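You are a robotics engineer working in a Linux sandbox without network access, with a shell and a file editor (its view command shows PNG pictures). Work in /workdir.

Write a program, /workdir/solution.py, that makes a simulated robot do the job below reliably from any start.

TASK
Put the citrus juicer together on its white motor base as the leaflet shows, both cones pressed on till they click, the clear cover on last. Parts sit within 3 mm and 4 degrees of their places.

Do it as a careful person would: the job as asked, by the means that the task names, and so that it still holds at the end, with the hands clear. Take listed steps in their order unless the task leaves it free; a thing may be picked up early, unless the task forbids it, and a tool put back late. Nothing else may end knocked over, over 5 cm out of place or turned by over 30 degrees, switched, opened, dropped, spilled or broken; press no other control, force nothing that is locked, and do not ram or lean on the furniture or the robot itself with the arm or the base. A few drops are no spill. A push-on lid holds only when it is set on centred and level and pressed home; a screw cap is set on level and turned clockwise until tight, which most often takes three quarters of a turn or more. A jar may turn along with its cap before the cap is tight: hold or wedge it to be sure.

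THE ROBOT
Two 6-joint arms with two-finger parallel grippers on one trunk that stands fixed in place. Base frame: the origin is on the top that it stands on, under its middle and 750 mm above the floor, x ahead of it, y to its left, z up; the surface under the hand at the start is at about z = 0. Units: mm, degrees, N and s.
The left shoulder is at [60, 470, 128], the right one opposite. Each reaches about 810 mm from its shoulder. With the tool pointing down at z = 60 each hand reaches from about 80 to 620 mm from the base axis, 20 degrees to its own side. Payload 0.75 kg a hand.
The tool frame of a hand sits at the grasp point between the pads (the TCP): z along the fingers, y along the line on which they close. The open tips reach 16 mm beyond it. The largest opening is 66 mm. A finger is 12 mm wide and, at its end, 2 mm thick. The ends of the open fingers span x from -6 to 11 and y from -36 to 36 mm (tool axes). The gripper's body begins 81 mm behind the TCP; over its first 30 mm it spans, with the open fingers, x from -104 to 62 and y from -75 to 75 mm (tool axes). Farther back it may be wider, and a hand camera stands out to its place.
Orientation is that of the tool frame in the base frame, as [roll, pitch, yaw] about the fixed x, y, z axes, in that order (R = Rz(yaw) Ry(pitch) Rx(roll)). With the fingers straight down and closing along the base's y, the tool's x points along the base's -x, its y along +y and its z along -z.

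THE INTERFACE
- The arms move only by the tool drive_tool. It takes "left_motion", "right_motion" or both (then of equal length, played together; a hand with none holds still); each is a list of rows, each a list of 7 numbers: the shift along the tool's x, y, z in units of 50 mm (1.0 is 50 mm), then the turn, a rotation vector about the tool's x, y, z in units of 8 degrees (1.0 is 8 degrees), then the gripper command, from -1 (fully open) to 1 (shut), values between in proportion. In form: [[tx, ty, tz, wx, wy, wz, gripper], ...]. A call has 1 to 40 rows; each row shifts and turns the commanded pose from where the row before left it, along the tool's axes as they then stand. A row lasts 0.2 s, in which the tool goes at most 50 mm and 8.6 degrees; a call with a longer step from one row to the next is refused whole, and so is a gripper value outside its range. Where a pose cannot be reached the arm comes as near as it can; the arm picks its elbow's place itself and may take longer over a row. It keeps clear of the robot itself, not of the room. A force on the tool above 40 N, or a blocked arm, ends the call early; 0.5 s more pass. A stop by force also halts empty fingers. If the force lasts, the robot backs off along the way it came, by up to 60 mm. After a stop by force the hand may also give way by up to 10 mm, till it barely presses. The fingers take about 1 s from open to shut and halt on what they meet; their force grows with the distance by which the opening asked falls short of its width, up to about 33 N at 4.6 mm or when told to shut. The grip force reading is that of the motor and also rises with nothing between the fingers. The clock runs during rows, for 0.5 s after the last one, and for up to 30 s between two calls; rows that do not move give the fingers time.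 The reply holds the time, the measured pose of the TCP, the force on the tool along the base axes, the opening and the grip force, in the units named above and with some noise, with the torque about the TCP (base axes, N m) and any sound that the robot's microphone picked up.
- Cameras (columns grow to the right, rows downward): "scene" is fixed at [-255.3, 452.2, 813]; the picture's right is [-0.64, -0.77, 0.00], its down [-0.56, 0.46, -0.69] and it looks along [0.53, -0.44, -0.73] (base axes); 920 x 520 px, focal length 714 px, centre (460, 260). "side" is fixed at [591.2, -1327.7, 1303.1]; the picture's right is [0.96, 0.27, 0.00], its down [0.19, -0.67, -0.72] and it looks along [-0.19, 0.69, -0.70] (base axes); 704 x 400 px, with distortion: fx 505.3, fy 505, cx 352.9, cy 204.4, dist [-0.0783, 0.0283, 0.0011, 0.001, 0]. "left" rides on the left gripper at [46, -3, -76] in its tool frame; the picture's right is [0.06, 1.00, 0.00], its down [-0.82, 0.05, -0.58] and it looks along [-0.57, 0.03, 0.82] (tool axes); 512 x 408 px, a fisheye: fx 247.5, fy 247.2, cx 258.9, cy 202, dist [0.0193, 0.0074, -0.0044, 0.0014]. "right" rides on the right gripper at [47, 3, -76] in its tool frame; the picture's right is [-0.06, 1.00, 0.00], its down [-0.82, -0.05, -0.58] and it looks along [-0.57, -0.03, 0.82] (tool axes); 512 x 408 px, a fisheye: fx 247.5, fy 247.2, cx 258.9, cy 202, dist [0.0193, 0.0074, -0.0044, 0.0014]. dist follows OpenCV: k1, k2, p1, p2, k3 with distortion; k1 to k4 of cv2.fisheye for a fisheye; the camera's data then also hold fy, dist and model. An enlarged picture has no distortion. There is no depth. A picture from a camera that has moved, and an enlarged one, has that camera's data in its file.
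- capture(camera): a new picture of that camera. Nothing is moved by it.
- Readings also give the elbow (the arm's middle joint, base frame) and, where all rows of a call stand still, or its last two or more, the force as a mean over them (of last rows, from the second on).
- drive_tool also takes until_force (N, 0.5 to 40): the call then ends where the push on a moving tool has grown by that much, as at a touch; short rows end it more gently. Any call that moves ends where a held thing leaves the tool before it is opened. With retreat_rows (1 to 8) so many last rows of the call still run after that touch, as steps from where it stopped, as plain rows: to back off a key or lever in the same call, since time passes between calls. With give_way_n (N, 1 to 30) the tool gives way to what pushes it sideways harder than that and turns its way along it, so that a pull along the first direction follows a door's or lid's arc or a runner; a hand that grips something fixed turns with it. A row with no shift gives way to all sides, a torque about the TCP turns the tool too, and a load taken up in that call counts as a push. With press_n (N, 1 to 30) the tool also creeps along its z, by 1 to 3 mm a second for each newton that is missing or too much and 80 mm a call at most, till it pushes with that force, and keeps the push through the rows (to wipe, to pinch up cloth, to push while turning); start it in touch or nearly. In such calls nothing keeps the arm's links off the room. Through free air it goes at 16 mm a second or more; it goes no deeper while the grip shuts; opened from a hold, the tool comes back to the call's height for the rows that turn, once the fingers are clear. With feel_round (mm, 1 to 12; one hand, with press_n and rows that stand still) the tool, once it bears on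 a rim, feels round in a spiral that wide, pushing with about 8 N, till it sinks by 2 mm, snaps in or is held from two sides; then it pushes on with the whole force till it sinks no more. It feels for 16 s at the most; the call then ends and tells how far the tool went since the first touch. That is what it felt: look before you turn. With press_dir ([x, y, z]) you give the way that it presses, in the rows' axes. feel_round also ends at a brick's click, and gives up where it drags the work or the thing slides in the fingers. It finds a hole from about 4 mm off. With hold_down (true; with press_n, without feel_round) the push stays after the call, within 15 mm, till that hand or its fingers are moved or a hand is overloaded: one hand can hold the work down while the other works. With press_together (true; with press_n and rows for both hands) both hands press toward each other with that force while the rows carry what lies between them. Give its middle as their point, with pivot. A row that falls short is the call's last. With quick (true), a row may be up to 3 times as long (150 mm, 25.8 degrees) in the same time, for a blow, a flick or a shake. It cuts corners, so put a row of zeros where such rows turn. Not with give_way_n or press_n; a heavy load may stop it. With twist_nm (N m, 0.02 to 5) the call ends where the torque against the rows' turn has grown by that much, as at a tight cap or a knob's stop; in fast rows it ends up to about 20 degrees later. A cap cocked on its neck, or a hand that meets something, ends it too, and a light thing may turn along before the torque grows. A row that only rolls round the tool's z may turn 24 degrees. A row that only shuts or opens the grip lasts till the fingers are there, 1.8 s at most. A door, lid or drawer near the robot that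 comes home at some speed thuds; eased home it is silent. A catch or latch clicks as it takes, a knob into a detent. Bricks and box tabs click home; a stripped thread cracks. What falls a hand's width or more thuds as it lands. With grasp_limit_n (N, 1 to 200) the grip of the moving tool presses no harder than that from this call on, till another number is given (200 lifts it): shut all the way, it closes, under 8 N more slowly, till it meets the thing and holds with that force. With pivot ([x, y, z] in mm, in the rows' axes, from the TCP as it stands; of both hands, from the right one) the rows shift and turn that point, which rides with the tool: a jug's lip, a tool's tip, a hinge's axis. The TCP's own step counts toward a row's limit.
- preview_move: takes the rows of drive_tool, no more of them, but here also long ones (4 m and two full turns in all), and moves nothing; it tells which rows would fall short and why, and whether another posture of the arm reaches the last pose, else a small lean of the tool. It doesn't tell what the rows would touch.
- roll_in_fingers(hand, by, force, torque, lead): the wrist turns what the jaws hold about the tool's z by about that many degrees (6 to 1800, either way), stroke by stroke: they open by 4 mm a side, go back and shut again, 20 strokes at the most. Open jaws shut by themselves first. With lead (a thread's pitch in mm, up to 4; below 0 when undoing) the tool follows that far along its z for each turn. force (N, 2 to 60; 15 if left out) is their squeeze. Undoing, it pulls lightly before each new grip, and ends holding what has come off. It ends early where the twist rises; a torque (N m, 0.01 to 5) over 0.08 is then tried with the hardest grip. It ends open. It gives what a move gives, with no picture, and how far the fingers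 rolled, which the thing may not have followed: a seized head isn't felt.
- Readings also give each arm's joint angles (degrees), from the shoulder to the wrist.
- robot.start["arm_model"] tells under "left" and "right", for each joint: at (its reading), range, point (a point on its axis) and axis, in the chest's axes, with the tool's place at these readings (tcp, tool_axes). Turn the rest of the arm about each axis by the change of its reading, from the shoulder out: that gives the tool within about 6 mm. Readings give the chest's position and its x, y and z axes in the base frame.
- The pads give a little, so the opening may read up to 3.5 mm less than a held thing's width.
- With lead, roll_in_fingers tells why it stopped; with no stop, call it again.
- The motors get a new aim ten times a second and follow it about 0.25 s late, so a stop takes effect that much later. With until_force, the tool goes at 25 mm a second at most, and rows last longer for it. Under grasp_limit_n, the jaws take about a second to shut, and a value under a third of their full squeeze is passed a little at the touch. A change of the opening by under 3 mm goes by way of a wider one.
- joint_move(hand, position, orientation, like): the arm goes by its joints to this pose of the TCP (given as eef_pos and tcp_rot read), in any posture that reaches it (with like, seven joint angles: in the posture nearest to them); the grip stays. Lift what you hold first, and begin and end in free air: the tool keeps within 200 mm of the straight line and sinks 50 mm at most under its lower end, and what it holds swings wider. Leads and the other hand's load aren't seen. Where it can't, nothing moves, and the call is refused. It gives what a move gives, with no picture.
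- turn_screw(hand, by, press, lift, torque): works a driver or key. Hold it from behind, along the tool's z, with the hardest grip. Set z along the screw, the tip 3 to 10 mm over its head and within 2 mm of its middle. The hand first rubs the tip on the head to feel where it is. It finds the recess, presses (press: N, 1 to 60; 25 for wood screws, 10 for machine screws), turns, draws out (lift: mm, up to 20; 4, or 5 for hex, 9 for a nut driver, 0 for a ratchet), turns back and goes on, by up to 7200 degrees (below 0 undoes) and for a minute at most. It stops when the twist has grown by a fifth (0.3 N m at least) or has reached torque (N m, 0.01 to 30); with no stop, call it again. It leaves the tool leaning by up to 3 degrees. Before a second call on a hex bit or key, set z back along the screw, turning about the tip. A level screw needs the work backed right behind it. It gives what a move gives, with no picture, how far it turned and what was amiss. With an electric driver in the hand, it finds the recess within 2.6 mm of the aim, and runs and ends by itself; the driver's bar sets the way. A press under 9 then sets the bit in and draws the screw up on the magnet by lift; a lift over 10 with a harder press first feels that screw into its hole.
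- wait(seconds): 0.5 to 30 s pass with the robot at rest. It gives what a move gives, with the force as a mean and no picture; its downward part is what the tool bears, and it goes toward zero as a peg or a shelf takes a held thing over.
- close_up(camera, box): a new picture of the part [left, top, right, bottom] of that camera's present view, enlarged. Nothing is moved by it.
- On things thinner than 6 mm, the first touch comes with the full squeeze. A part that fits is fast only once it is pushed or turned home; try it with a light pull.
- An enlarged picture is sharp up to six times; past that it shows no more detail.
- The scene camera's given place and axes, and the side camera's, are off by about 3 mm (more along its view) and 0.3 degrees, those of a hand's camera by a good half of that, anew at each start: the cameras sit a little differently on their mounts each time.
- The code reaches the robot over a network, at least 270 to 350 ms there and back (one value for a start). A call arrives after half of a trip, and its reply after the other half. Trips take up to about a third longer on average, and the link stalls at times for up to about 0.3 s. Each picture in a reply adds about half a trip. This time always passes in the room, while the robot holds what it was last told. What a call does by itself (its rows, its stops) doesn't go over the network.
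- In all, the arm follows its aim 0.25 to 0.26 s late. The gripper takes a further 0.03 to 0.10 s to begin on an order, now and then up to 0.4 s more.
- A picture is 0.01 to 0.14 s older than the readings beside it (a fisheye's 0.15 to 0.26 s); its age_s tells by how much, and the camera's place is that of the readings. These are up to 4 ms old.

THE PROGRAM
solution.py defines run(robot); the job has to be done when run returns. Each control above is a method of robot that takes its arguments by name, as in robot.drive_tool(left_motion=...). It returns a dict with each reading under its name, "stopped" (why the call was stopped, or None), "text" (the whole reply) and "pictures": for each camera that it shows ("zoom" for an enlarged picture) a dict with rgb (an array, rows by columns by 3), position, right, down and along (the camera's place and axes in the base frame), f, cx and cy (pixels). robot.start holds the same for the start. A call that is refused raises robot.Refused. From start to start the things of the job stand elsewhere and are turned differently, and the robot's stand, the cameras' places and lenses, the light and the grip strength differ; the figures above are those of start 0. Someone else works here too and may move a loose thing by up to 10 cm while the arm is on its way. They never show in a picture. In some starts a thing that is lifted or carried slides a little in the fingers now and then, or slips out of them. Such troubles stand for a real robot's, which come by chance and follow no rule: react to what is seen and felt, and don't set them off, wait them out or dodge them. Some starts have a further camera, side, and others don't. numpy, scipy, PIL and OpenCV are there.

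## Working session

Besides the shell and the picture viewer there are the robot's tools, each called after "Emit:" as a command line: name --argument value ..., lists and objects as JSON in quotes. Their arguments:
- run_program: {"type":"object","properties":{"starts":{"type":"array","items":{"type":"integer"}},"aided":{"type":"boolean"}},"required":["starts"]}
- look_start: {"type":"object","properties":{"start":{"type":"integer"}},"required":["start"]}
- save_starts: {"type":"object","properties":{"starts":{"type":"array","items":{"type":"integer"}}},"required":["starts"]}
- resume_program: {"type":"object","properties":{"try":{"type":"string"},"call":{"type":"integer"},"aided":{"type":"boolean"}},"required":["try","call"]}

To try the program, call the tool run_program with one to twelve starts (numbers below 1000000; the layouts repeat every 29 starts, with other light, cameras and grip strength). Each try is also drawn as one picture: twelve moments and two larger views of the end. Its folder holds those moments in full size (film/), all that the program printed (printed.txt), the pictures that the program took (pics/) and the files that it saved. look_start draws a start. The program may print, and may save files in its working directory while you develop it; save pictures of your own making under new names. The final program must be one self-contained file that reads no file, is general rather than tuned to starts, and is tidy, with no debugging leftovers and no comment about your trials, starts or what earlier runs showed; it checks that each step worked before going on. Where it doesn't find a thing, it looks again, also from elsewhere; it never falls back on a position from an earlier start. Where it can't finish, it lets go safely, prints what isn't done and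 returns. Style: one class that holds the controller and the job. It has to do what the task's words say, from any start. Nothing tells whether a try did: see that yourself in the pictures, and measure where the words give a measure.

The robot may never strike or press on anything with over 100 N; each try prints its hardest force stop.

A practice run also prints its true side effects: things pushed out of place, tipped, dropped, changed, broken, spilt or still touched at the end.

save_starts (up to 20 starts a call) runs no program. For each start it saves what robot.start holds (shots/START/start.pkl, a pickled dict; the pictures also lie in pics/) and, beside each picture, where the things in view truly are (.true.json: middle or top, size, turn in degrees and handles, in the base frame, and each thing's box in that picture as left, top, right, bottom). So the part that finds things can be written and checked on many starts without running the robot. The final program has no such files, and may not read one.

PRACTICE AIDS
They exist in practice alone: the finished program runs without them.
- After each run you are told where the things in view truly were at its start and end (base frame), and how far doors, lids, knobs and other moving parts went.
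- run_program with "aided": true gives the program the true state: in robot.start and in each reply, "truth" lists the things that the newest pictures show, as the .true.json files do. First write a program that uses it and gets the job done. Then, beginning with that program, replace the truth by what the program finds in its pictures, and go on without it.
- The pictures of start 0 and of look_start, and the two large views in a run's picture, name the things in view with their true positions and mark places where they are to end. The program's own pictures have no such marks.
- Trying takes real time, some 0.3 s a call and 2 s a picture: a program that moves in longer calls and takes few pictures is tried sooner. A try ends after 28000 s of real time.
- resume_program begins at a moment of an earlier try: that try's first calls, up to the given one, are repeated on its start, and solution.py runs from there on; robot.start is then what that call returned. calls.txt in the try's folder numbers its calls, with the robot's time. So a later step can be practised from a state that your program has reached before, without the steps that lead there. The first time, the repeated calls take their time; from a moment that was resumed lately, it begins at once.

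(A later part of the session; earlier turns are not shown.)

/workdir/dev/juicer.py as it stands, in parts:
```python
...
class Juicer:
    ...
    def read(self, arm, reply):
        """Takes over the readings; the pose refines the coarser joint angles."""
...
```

View /workdir/pics/m.png

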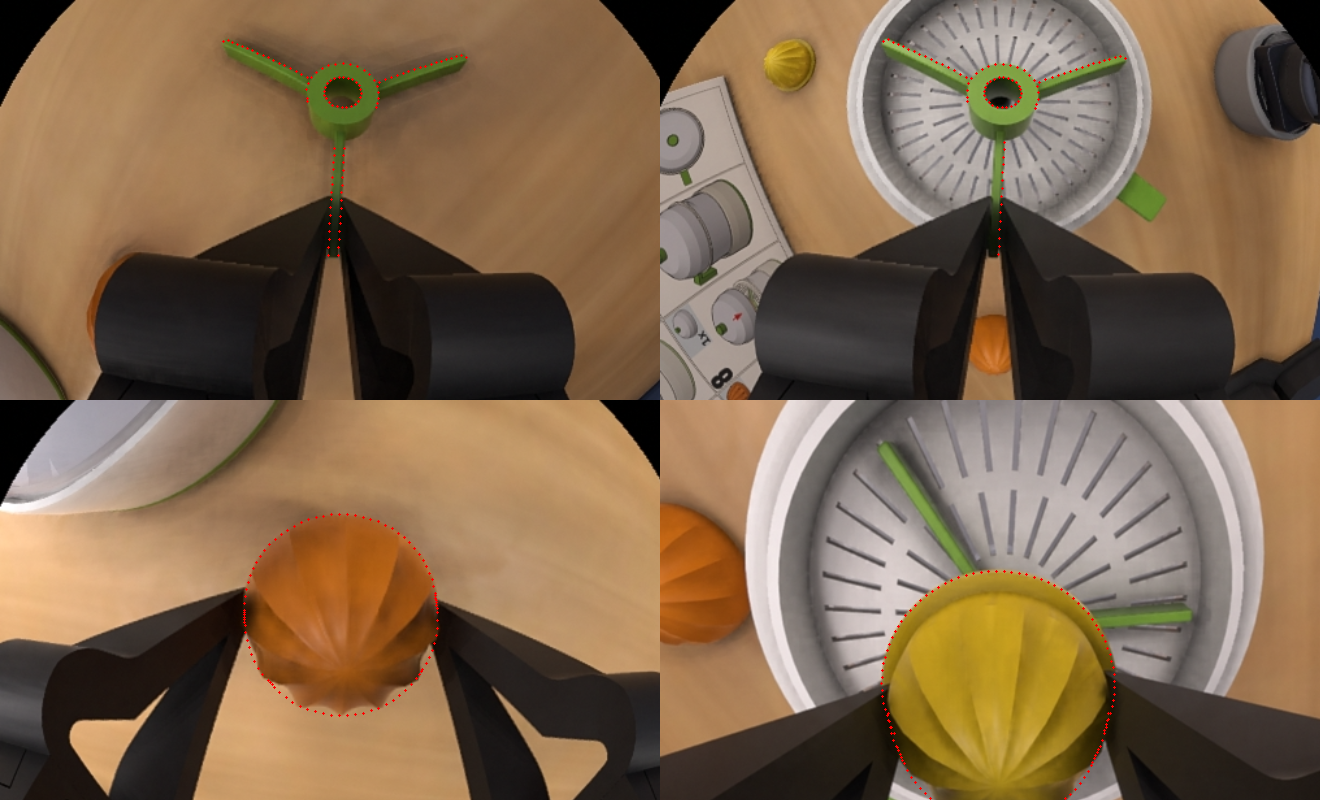

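```bash
cd /workdir; sed -n 168,184p runs/029_start64/calls.txt | cut -c1-200; python3 - <<'E'
import re,glob,numpy as np
from collections import defaultdict
D=defaultdict(list)
for f in sorted(glob.glob('/workdir/runs/029_*/log.txt')+glob.glob('/workdir/runs/026_*/log.txt')+glob.glob('/workdir/runs/020_*/log.txt')):
    L=open(f).read().split('\n'); n=0; first=False
    for l in L:
        m=re.search(r'\] plan (.*?) (left|right) lean (\S+)',l)
        if m: first=True; lean=m.group(3)
        if 'measure' in l: n=0
        if 'nudge' in l: n+=1; last=re.search(r'-> \[([^\]]*)\]',l).group(1).split()[:3]
        m=re.search(r'gauge (.*?) (True|False).*change\(tool\) \[([^\]]*)\]',l)
        if m and first:
            first=False; D[m.group(1)].append('%s:L%s n%d y%s'%(f[-10:-8],lean,n,m.group(3).split()[1]))
for k,v in D.items(): print(k,' | '.join(v))
E
```

```text
168 324.9 s drive_tool
169 326.3 s drive_tool
170 328.3 s drive_tool
171 329.8 s drive_tool
172 330.2 s capture
173 331.9 s drive_tool
174 333.2 s drive_tool
175 334.5 s drive_tool
176 335.8 s drive_tool
177 337.1 s drive_tool
178 338.4 s drive_tool
179 339.6 s drive_tool
180 340.9 s drive_tool
181 342.8 s drive_tool
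182 345.3 s drive_tool
183 345.7 s capture
184 349.8 s drive_tool
spindle 40:L10 n9 y-1.8 | 41:L10 n7 y-0.4 | 45:L10 n7 y-0.2 | 46:L10 n7 y-0.2 | 47:L10 n5 y-1.1 | 48:L10 n8 y-0.2 | 49:L0 n13 y1. | 50:L0 n5 y0.6 | 46:L10 n0 y-0.6 | 51:L0 n0 y0.3 | 56:L0 n5 y-0.4 | 57:L10 n8 y-1.1 | 58:L0 n0 y-0.5 | 59:L0 n2 y-2.2 | 60:L0 n0 y-0.3 | 61:L10 n8 y0.6 | 62:L10 n1 y-0.8 | 63:L0 n2 y-0.2 | 64:L10 n8 y0.9 | 65:L0 n0 y-0.7 | 66:L10 n2 y0.8 | 66:L10 n3 y-1.7 | 67:L0 n4 y2.
jug 40:L0 n4 y-0.3 | 41:L17 n4 y1.1 | 45:L17 n4 y-0.4 | 46:L17 n5 y0. | 47:L10 n5 y-0.2 | 48:L17 n4 y1.1 | 49:L17 n4 y-0.4 | 50:L17 n4 y0.6 | 46:L17 n0 y-0.2 | 51:L17 n0 y-0.6 | 56:L0 n0 y0.5 | 57:L17 n2 y0.7 | 58:L10 n0 y0.7 | 59:L0 n0 y-0.2 | 60:L10 n0 y-0.8 | 61:L10 n3 y1.7 | 62:L0 n3 y-0. | 63:L10 n3 y0.7 | 64:L17 n0 y-0.6 | 65:L17 n0 y-0.4 | 66:L10 n0 y0.7 | 67:L10 n2 y1.
strainer 40:L0 n4 y0. | 41:L0 n3 y-2.4 | 45:L0 n2 y1.7 | 46:L0 n2 y-2.9 | 47:L0 n2 y-2.1 | 48:L0 n2 y-2.6 | 49:L0 n2 y-2.4 | 50:L0 n2 y-2.6 | 46:L0 n0 y-2.1 | 51:L-10 n0 y0.7 | 51:L0 n0 y0.5 | 51:L10 n0 y1. | 56:L10 n2 y1.7 | 57:L0 n1 y0.9 | 58:L0 n1 y-1.6 | 59:L0 n0 y-3.3 | 60:L-10 n0 y-2.9 | 61:L0 n4 y-1.5 | 62:L10 n0 y-2.2 | 63:L0 n0 y-3.3 | 64:L0 n1 y-2.6 | 65:L-10 n2 y-3.3 | 66:L10 n0 y-1.5 | 67:L0 n0 y-2.3
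sweep 40:L10 n2 y-0.7 | 41:L17 n3 y0.8 | 45:L17 n2 y-0.4 | 46:L-10 n2 y-0.2 | 47:L10 n4 y0.4 | 48:L17 n3 y1.3 | 49:L17 n3 y0.6 | 50:L17 n2 y0. | 46:L-10 n0 y0.8 | 51:L24 n1 y-0.4 | 56:L0 n1 y0.3 | 57:L24 n0 y1.5 | 58:L0 n0 y1. | 59:L0 n2 y0.3 | 60:L17 n0 y-0.4 | 61:L-10 n1 y-0.5 | 62:L0 n1 y-0.1 | 63:L-10 n0 y1. | 64:L-10 n8 y0. | 65:L-10 n0 y-0.3 | 66:L0 n3 y-0.3 | 67:L17 n0 y-0.1
small cone 40:L10 n3 y0.9 | 41:L10 n5 y-1.1 | 45:L17 n5 y0.3 | 46:L0 n4 y0.2 | 47:L10 n4 y1.3 | 48:L-10 n4 y-0.7 | 49:L24 n5 y0.4 | 50:L-10 n3 y0.3 | 46:L0 n2 y-0.1 | 51:L0 n0 y-0.1 | 56:L17 n0 y0.1 | 57:L0 n0 y-0.7 | 58:L-10 n0 y-0.6 | 59:L0 n0 y0.7 | 60:L10 n2 y-0.8 | 61:L10 n0 y0.3 | 62:L0 n1 y-0.9 | 63:L0 n0 y0.3 | 65:L10 n0 y-0.1 | 66:L17 n0 y1. | 67:L10 n1 y0.2
large cone 40:L10 n6 y0.1 | 41:L10 n12 y0.2 | 45:L10 n7 y0.2 | 46:L17 n6 y-0.5 | 47:L10 n5 y0.7 | 48:L17 n6 y-1. | 49:L17 n15 y0.8 | 50:L24 n6 y-1.3 | 46:L24 n0 y1. | 51:L17 n0 y1. | 56:L17 n1 y-0.7 | 57:L0 n2 y0.3 | 58:L24 n0 y0.9 | 59:L17 n0 y-0.1 | 60:L10 n0 y0.2 | 61:L10 n2 y0.2 | 62:L-10 n0 y-0.3 | 63:L17 n0 y0.2 | 65:L17 n0 y-1.1 | 66:L10 n2 y1.3 | 67:L0 n0 y0.4
cover 40:L17 n3 y0.5 | 41:L0 n2 y-1. | 45:L10 n4 y-0.9 | 46:L10 n2 y-0.2 | 47:L17 n2 y0.4 | 49:L10 n2 y-1.3 | 50:L10 n5 y-1.1 | 46:L10 n6 y-0.9 | 51:L-10 n3 y0.4 | 56:L30 n0 y1. | 57:L0 n0 y-0.7 | 57:L0 n0 y-0.5 | 58:L10 n0 y-1. | 59:L17 n0 y0.6 | 59:L10 n4 y-1. | 60:L10 n5 y-0.2 | 61:L10 n0 y-0.6 | 61:L10 n0 y-0.7 | 61:L10 n5 y-1.1 | 61:L10 n4 y0.2 | 62:L17 n0 y-0.3 | 63:L0 n0 y-0.4 | 65:L10 n0 y-0.9 | 65:L10 n3 y-0.1 | 66:L17 n2 y1.3 | 67:L-10 n0 y-0.7
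```

```bash
cd /workdir; wc -l src/*.py dev/juicer.py; cat build.sh; ls dev
```

```text
   180 src/p0_head.py
    71 src/p1_kin.py
   145 src/p2_motion.py
   382 src/p3_vision.py
   145 src/p4_plan.py
   199 src/p5_search.py
   282 src/p6_job.py
     3 src/p9_tail.py
  1407 dev/juicer.py
  2814 total
#!/bin/sh
cd /workdir/src && cat p[0-9]*.py > /workdir/dev/juicer.py
__pycache__
an1.py
ctl.py
ed.py
fing.py
fit.py
fr.py
fr2.py
fr3.py
gb.py
geo.py
harness.py
juicer.py
kfit.py
kfit0.py
kin.py
mont.py
off.py
raw.py
rect.py
show.py
sol_dev.py
sol_dropper.py
st.py
t1.py
t_cand.py
t_cone.py
t_cone2.py
t_g.py
t_g2.py
t_gb.py
t_lie.py
t_lie2.py
t_lost.py
t_yaw.py
t_yaw2.py
truth.py
vis.py
```

```bash
cd /workdir; cat src/p0_head.py src/p1_kin.py src/p2_motion.py
```

```text
"""Puts the citrus juicer together on its motor base.

Each part is measured by fitting its outline to the pictures of the hand cameras. The same fits feed a Kalman
filter that learns how far the hands truly are from their readings. Lengths are in mm, angles in radians.
"""
import itertools
from types import SimpleNamespace as Bag

import cv2
import numpy as np
from numpy.linalg import norm
from scipy.spatial.transform import Rotation

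DEG = np.pi / 180
UP = np.array([0., 0., 1.])

# Colour cues: weights on log red, green and blue that rise where an edge is crossed in the given direction.
PALE, GREEN, YELLOW, ORANGE = (-1, 0, 1), (-.7, 1, -.3), (0, 1, -1), (1, 0, -1)
LIGHT, DARK, UNGREEN = (.6, .6, .6), (-.6, -.6, -.6), (.7, -1, .3)
INWARD, OUTWARD, UPWARD = (-1, 0), (1, 0), (0, 1)

# Tints: how a colour differs from the table's in log red over green, log blue over green and log green.
TINTS = Bag(white=(-.19, .3, .35), grey=(-.1, .25, -.4), clear=(-.09, .22, 0), green=(-.42, -.43, .05),
            yellow=(-.07, -.66, .15), orange=(.25, -.48, -.17))
CLIPPED = np.log(258)

# The parts are bodies of revolution. profile: (radius, height) from the bottom, round the outside, to the top;
# cues: what changes on entering the silhouette; rings: further edges as (radius, height, direction, cue);
# spot: a point that has the tint; seat: height of the part's bottom in the finished juicer; gates: heights at which
# it has to be centred on the way there; hold: (radius, height) of the fingertips on it; width: the opening then;
# gape: the opening with which the fingers come.


def shaped(**features):
    return Bag(**{**dict(skip=(), rings=(), clear=False, clicks=False, lies=(), sure=.37, spokes=None, floor=None), **features})


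SHAPES = {
    'base': shaped(
        profile=[(0, 0), (68, 0), (68, 43), (65.9, 58), (62.9, 58), (62.9, 52), (12.9, 52), (12.9, 38), (0, 38)],
        cues=[PALE], skip=[1], tint=TINTS.white, spot=(35, 0, 52), radius=68, height=58, floor=52, seat=0,
        rings=[(62.9, 58, OUTWARD, LIGHT), (65.9, 58, INWARD, LIGHT), (12.9, 52.2, OUTWARD, LIGHT),
               (68.1, 8.8, UPWARD, UNGREEN)]),
    'spindle': shaped(
        profile=[(0, 0), (11.3, 0), (11.3, 12.6), (5, 12.6), (5, 84), (3.8, 84), (3.8, 95.1), (2.3, 97), (0, 97)],
        cues=[PALE, DARK], tint=TINTS.grey, spot=(0, 0, 16), sure=.57, lies=[95],
        radius=12, height=97, seat=38, gates=[52], hold=(0, 62), width=9, gape=36),
    'jug': shaped(
        profile=[(0, 0), (61.4, 0), (64.9, 59.6), (0, 59.6)], cues=[PALE], clear=True,
        rings=[(9.55, 47.5, INWARD, LIGHT), (6.1, 47.5, OUTWARD, LIGHT), (61.95, 59.6, OUTWARD, LIGHT)],
        body=[(0, 0), (61.4, 0), (65, 30), (65, 60), (62, 60), (58.5, 3), (9.5, 3), (9.5, 47.5), (0, 47.5)],
        tint=TINTS.clear, spot=(30, 0, 3), spokes=([180], 70, 90, 58),
        radius=65, height=60, floor=3, seat=52, gates=[135, 122, 58], hold=(0, 28), width=18.5, gape=44),
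    'strainer': shaped(
        profile=[(6.4, 0), (60, 0), (60, 12), (67.5, 12.2), (67.5, 16), (60.3, 16), (60.3, 22), (57.4, 22),
                 (57.4, 4.2), (6.4, 4.2)], cues=[PALE], skip=[0, 1, 9], tint=TINTS.white, spot=(12, 0, 4),
        rings=[(57.4, 22, OUTWARD, LIGHT), (60.3, 22, INWARD, LIGHT), (6.4, 4.3, OUTWARD, LIGHT)],
        radius=68, height=22, floor=4.2, seat=99.7, gates=[135, 122, 112], hold=(62.5, 8.5), width=10, gape=26),
    'sweep': shaped(
        profile=[(5.6, 0), (11, 0), (11, 15), (5.6, 15)], cues=[GREEN], skip=[0, 3], blades=(11, 51, 1.5, 9.5),
        rings=[(5.6, 15, OUTWARD, LIGHT, GREEN)], tint=TINTS.green, spot=(8.5, 0, 15),
        spokes=([0, 120, 240], 18, 46, 6),
        radius=51, height=15, seat=104, gates=[135, 122], hold=(36, 4.2), width=2, gape=20),
    'small cone': shaped(
        profile=[(0, 0), (23, 0), (23, 2.6), (20, 2.6), (20, 12.5), (16.8, 21), (12.4, 27.4), (8, 31.2), (3, 34),
                 (0, 34)], cues=[YELLOW], tint=TINTS.yellow, spot=(0, 0, 20), clicks=True, lies=[115],
        radius=23, height=34, seat=122, gates=[135], hold=(0, 6.5), width=38.5, gape=60),
    'large cone': shaped(
        profile=[(0, 0), (29, 0), (29, 11), (25.3, 24.6), (21.7, 31.7), (15.9, 39.1), (7, 46), (3, 48), (0, 48)],
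        cues=[ORANGE], tint=TINTS.orange, spot=(0, 0, 28), clicks=True, lies=[120],
        radius=29, height=48, seat=124.7, gates=[138, 134], hold=(0, 4.5), width=55, gape=66),
    'cover': shaped(
        profile=[(0, 0), (65, 0), (64.5, 23.4), (57.5, 45.6), (49, 52.5), (30, 60.5), (11, 64), (0, 64)],
        cues=[PALE], clear=True, knob=[(0, 64), (11, 64.2), (12, 78), (10.5, 80), (0, 80)],
        tint=TINTS.green, spot=(0, 0, 76), sure=.48,
        radius=65, height=80, seat=115.7, gates=[122], hold=(0, 67), width=22, gape=46),
}
ORDER = list(SHAPES)
HOVER = 18
RIBS, MARGIN = .5, .15
LEAFLET = np.array([(-210, 0, 0), (210, 0, 0), (210, 153, 265), (-210, 153, 265)], float)

# The hand, in tool axes; a finger's y counts from half the opening.
FINGERTIP = np.array([3.8, 0, 16])
FINGER_EDGE = np.array([(-14.3, 3.66, -20), (-1.14, 0, 16), (8.78, 0, 16), (8.78, 1.53, 16), (11.83, 9.11, 0)])
FINGER_HULL = np.array([(-1.2, 0, 16), (8.8, 0, 16), (8.8, 1.6, 16), (-1.2, 1.6, 16), (-26, 7, -52), (20, 7, -45),
                        (22, 36, -45), (-26, 36, -52)])

# The six joints of an arm: their places in the readings, half the band in which friction holds them still,
# their stiffness in N mm a radian, and the spread of their steady and of their posture-bound reading errors.
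JOINTS = [0, 1, 3, 4, 5, 6]
PLAY = np.array([.15, .95, .36, .2, .26, .17]) * DEG
STIFFNESS = np.array([43, 265, 227, 10.4, 37, 10.4]) * 1000
STEADY_ERROR = np.array([1.2, .7, .7, 2.5, 1.2, 3]) * DEG
POSTURE_ERROR = np.array([.04, .05, .06, .15, .12, .3]) * DEG


def turn(vector):
    return cv2.Rodrigues(np.asarray(vector, float))[0]


def unturn(rotation):
    return Rotation.from_matrix(rotation).as_rotvec()


def frame(position=(0, 0, 0), rotation=np.eye(3)):
    pose = np.eye(4)
    pose[:3, :3], pose[:3, 3] = rotation, position
    return pose


def frames(positions, turns):
    poses = np.tile(np.eye(4), (len(positions), 1, 1))
    poses[:, :3, 3], poses[:, :3, :3] = positions, Rotation.from_rotvec(turns).as_matrix()
    return poses


def yawed(angle):
    return frame(rotation=turn(angle * UP))


def invert(pose):
    return frame(-pose[:3, :3].T @ pose[:3, 3], pose[:3, :3].T)


def apply(pose, points):
    return np.asarray(points, float) @ pose[:3, :3].T + pose[:3, 3]


def moved(pose, step):
    """The pose shifted by step[:3] and turned about its own origin by step[3:], both in base axes."""
    return frame(pose[:3, 3] + step[:3], turn(step[3:]) @ pose[:3, :3])


def between(start, end):
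    return np.r_[end[:3, 3] - start[:3, 3], unturn(end[:3, :3] @ start[:3, :3].T)]


def raised(pose, height):
    return frame(height * UP) @ pose


def unit(vectors):
    return vectors / (norm(vectors, axis=-1, keepdims=True) + 1e-12)


def dot(a, b):
    return np.sum(a * b, axis=-1)


def spread(across, height, tilt, spin):
    """The variances of a pose, from its spreads in mm and degrees."""
    return np.diag(np.array([across, across, height, tilt * DEG, tilt * DEG, spin * DEG]) ** 2)


def hand_pose(tip, heading, lean):
    """The tool pose with the fingertips at tip, the fingers pointing down and leaning towards the heading."""
    rotation = turn(heading * UP) @ turn((0, np.pi - lean, 0))
    return frame(tip - rotation @ FINGERTIP, rotation)


class Juicer:
    """The controller of both arms and the job that they do."""

    Trouble = RuntimeError

    def __init__(self, robot):
        self.robot = robot
        self.arms = [self.describe_arm(name, 18 * i) for i, name in enumerate(('left', 'right'))]
        self.parts = {name: Bag(name=name, shape=shape, pose=None, origin=None, lost=None, mistaken=[], presses=0,
                                seated=name == 'base', slot=slice(36 + 6 * i, 42 + 6 * i)) for i, (name, shape) in enumerate(SHAPES.items())}
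        mount_error = np.r_[2, 2, 3, [.15 * DEG] * 3]
        self.doubt = np.diag(np.r_[np.tile(np.r_[STEADY_ERROR, POSTURE_ERROR, mount_error], 2), np.ones(48)] ** 2)
        self.leaflet = None
        self.surveys = 0
        self.troubles = (RuntimeError, ValueError, robot.Refused)
        self.heard = ''
        self.solids = {}
        self.fields = {}

    # ---------------------------------------------------------------- kinematics

    def describe_arm(self, name, slot):
        start = self.robot.start
        model = start['arm_model'][name]
        shoulder, elbow, wrist = np.array(model['point'])[[1, 3, 5]]
        arm = Bag(name=name, slot=slot, side=np.sign(model['axis'][0][2]), shoulder=shoulder + start['chest position'],
                  upper=norm(elbow - shoulder), fore=norm(wrist - elbow), hand=norm(model['tcp'] - wrist),
                  bend=model['at'][3] * DEG - np.arccos(unit(elbow - shoulder) @ unit(wrist - elbow)),
                  limits=np.array(model['range'])[JOINTS].T * DEG, steady=np.zeros(6), posture=np.zeros(6),
                  bias=np.zeros(6), way=np.zeros(6), command=None, grip=-1., held=None, grasp=None,
                  calibrated=False, table=np.log([202., 162, 116]))
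        self.read(arm, start)
        arm.lens, arm.last_look = self.view(start['pictures'][name]), arm.q
        arm.mount = arm.given_mount = invert(self.forward(arm, arm.q)[0]) @ arm.lens.pose
        return arm

    @staticmethod
    def forward(arm, q):
        """The tool pose at these joint angles, with each joint's axis and a point on it."""
        waist = turn((0, 0, arm.side * q[0]))
        elbow = arm.shoulder + arm.upper * (waist @ turn((0, q[1] + arm.bend, 0)))[:, 2]
        fore = waist @ turn((0, q[1] + q[2], 0))
        wrist = elbow + arm.fore * fore[:, 2]
        rolled = fore @ turn((0, 0, arm.side * q[3]))
        tool = rolled @ turn((0, q[4], 0)) @ turn((0, 0, arm.side * q[5]))
        axes = [arm.side * UP, waist[:, 1], waist[:, 1], arm.side * fore[:, 2], rolled[:, 1], arm.side * tool[:, 2]]
        points = [arm.shoulder, arm.shoulder, elbow, wrist, wrist, wrist]
        return frame(wrist + arm.hand * tool[:, 2], tool), np.array(axes), np.array(points)

    @staticmethod
    def backward(arm, pose):
        """The joint angles for a tool pose; out of reach the arm is stretched towards it."""
        x, y, z = pose[:3, 3] - arm.hand * pose[:3, 2] - arm.shoulder
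        cosine = (x * x + y * y + z * z - arm.upper ** 2 - arm.fore ** 2) / (2 * arm.upper * arm.fore)
        fold = np.arccos(np.clip(cosine, -1, 1))
        tilt = np.arctan2(np.hypot(x, y), z) - np.arctan2(arm.fore * np.sin(fold), arm.upper + arm.fore * np.cos(fold))
        waist = np.arctan2(y, x)
        rest = (turn((0, 0, waist)) @ turn((0, tilt + fold, 0))).T @ pose[:3, :3]
        return np.array([arm.side * waist, tilt - arm.bend, fold + arm.bend,
                         arm.side * np.arctan2(rest[1, 2], rest[0, 2]), np.arccos(np.clip(rest[2, 2], -1, 1)),
                         arm.side * np.arctan2(rest[2, 1], -rest[2, 0])])

    def jacobian(self, arm, q, point):
        _, axes, points = self.forward(arm, q)
        return np.vstack([np.cross(axes, point - points).T, axes.T])

    def tool(self, arm, q=None):
        """Where the tool truly is at these readings, or at the present ones."""
        return self.forward(arm, (arm.q if q is None else q) + arm.steady + arm.posture)[0]

    def joints_for(self, arm, pose):
        return self.backward(arm, pose) - arm.steady - arm.posture

    @staticmethod
    def freedom(arm, q):
        """How far these joint angles are from a limit, a stretched elbow or a straight wrist."""
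        return min(np.min(q - arm.limits[0]) - 3 * DEG, np.min(arm.limits[1] - q) - 3 * DEG,
                   q[2] - arm.bend - 22 * DEG, 150 * DEG - q[2], q[4] - 14 * DEG, 110 * DEG - abs(q[3]))

    def read(self, arm, reply):
        """Takes over the readings; the pose refines the coarser joint angles."""
        q = np.array(reply[arm.name + '_joint angles'])[JOINTS] * DEG
        rotation = Rotation.from_euler('xyz', reply[arm.name + '_tcp_rot'], degrees=True).as_matrix()
        pose = frame(reply[arm.name + '_eef_pos'], rotation)
        weights = 1 / np.repeat([.1, .05 * DEG], 3)
        system = np.vstack([self.jacobian(arm, q, pose[:3, 3]) * weights[:, None], np.eye(6) / (.04 * DEG)])
        miss = between(self.forward(arm, q)[0], pose) * weights
        arm.q = q + np.linalg.lstsq(system, np.r_[miss, np.zeros(6)], rcond=None)[0]
        arm.opening = reply[arm.name + '_opening']

    # ---------------------------------------------------------------- motion

    def call(self, control, **arguments):
        reply = getattr(self.robot, control)(**arguments)
        for arm in self.arms:
            if arm.name + '_joint angles' in reply:
                self.read(arm, reply)
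        self.heard += reply['text']
        return reply

    def rest_command(self, arm, q):
        """The command that holds the joints at q, in the middle of their friction bands."""
        tool, axes, points = self.forward(arm, q)
        lever = np.cross(axes[1], (points[2] + points[3] + 1.3 * tool[:3, 3]) / 3.3 - points[1])[2]
        return q + arm.bias + np.array([0, lever / 370, -.36, 0, -.05, 0]) * DEG

    def anchor(self, arm):
        """Makes the robot's commanded pose known again, without moving the arm."""
        arm.command = self.rest_command(arm, arm.q)
        arm.way = np.zeros(6)
        pose = self.forward(arm, arm.command)[0]
        try:
            self.call('joint_move', hand=arm.name, position=pose[:3, 3].tolist(),
                      orientation=Rotation.from_matrix(pose[:3, :3]).as_euler('xyz', degrees=True).tolist(),
                      like=np.insert(arm.q / DEG, 2, 0).tolist())
        except self.robot.Refused:
            arm.command = arm.q

    def drive(self, arm, commands, still=0):
        """Sends joint commands as rows of tool steps; a stop raises Trouble."""
        rows, pose = [], self.forward(arm, arm.command)[0]
        for command in commands:
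            span = between(pose, self.forward(arm, command)[0])
            count = int(max(norm(span[:3]) / 42, norm(span[3:]) / (7 * DEG))) + 1
            for q in np.linspace(arm.command, command, count + 1)[1:]:
                before, pose = pose, self.forward(arm, q)[0]
                step = invert(before) @ pose
                rows.append([*(step[:3, 3] / 50).tolist(), *(unturn(step[:3, :3]) / (8 * DEG)).tolist(), arm.grip])
            arm.command = command
        rows += [[0.] * 6 + [arm.grip]] * still
        for first in range(0, len(rows), 40):
            stopped = self.call('drive_tool', **{arm.name + '_motion': rows[first:first + 40]})['stopped']
            if stopped:
                self.anchor(arm)
                raise self.Trouble(f'the {arm.name} arm was stopped ({stopped})')

    def follow(self, arm, path, still=0):
        """Leads the joints through these angles, each pushed to the edge of its friction band, and learns the rest."""
        commands, last = [], arm.q
        for q in path:
            moving = np.abs(q - last) > 1e-6
            arm.way = np.where(moving, np.sign(q - last), arm.way * np.maximum(1 - .25 * DEG / PLAY, 0) ** (
                np.abs(arm.way) == 1))
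            commands.append(self.rest_command(arm, q) + arm.way * PLAY)
            last = q
        self.drive(arm, commands, still)
        arm.bias = np.clip(arm.bias + .6 * (last - arm.q), -.6 * DEG, .6 * DEG)

    @staticmethod
    def eased(count):
        share = np.linspace(0, 1, int(count) + 1)[1:]
        return share * share * (3 - 2 * share)

    def glide(self, arm, goal, speed=100, still=0):
        """Moves the tool in a straight line."""
        start = self.tool(arm)
        span = between(start, goal)
        count = 2 + 6 * max(norm(span[:3]) / speed, norm(span[3:]) / (25 * DEG))
        path = [self.joints_for(arm, moved(start, span * share)) for share in self.eased(count)]
        if min(self.freedom(arm, q) for q in path[len(path) // 2:]) < -10 * DEG:
            raise self.Trouble(f'the {arm.name} arm cannot reach that far')
        self.follow(arm, path, still)

    def swing(self, arm, stations, speed=170, still=0):
        """Moves the joints evenly from station to station."""
        path, start = [], arm.q
        for end in stations:
            span = between(self.tool(arm, start), self.tool(arm, end))
            count = 2 + 6 * max(norm(span[:3]) / speed, max(norm(span[3:]), np.abs(end - start).max()) / (35 * DEG))
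            path += [start + (end - start) * share for share in self.eased(count)]
            start = end
        self.follow(arm, path, still)

    def miss(self, arm, goal, point):
        """What is left to do to bring a point of the tool to where the goal pose has it."""
        return between(self.tool(arm) @ frame(point), goal @ frame(point))

    def nudge(self, arm, goal, point, height_weight=.6):
        """One small correction. Joints start with a jerk, so those that would add little are left at rest."""
        weights = np.array([1, 1, height_weight, .8 / DEG, .8 / DEG, .25 / DEG])
        miss = self.miss(arm, goal, point) * weights
        system = self.jacobian(arm, arm.q + arm.steady, apply(self.tool(arm), point)) * weights[:, None]
        start_cost = np.array([.45, .3, .3, .12, .15, .1]) ** 2
        reverse_cost = np.array([.3, 1.5, .4, .1, .1, .1]) ** 2
        options = []
        for free in itertools.product((0, 1), repeat=6):
            step = np.linalg.lstsq(system * free, miss, rcond=1e-6)[0] * free
            cost = norm(system @ step - miss) ** 2 + start_cost @ free + reverse_cost @ (step * arm.way < 0)
            options.append((cost, step))
        step = min(options, key=lambda option: option[0])[1]
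        count = 1 + int(norm(self.miss(arm, goal, point)[:3]) / 3)
        self.follow(arm, [arm.q + step * (i + 1) / count for i in range(count)], still=1)

    def settle(self, arm, goal, point=FINGERTIP, across=.6, height=1.2):
        """Corrects until a point of the tool is this near to its goal."""
        for _ in range(8):
            miss = self.miss(arm, goal, point)
            if norm(miss[:2]) < across and abs(miss[2]) < height and norm(miss[3:5]) < .8 * DEG:
                break
            self.nudge(arm, goal, point)

    def lower(self, arm, goal, point=FINGERTIP, stride=5., across=1.):
        """Goes down to the goal in corrected strides. Returns the height that is left where something is in the way."""
        bias, stalls = arm.bias, 0
        left = -self.miss(arm, goal, point)[2]
        for _ in range(int(3 * left / stride) + 8):
            if left < .5 or stalls == 3 or arm.held and self.clicked():
                break
            off = norm(self.miss(arm, goal, point)[:2]) > across
            asked = min(left, stride / 3 if off else stride)
            self.nudge(arm, raised(goal, left - asked), point, height_weight=1.)
            before, left = left, -self.miss(arm, goal, point)[2]
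            stalls = stalls + 1 if before - left < .3 * asked else 0
            bias = arm.bias if stalls == 0 else bias
        arm.bias = bias
        return left

    def clicked(self):
        return 'snap' in self.heard or 'click' in self.heard

    def press(self, arm, force):
        """Pushes straight down with the fingertips, by the stiffness of the joints, and eases off again."""
        torques = -force * self.jacobian(arm, arm.q + arm.steady, apply(self.tool(arm), FINGERTIP))[2]
        strain = torques / STIFFNESS
        loaded = self.rest_command(arm, arm.q) + strain + np.clip(strain, -PLAY, PLAY)
        self.drive(arm, np.linspace(arm.command, loaded, 6)[1:], still=2)
        self.drive(arm, np.linspace(arm.command, self.rest_command(arm, arm.q), 3)[1:])
        arm.way = np.zeros(6)

    def set_opening(self, arm, opening):
        grip = float(np.clip(1 - opening / 33, -1, 1))
        if grip != arm.grip or abs(arm.opening - opening) > 3:
            arm.grip = grip
            self.drive(arm, [], still=3)
```

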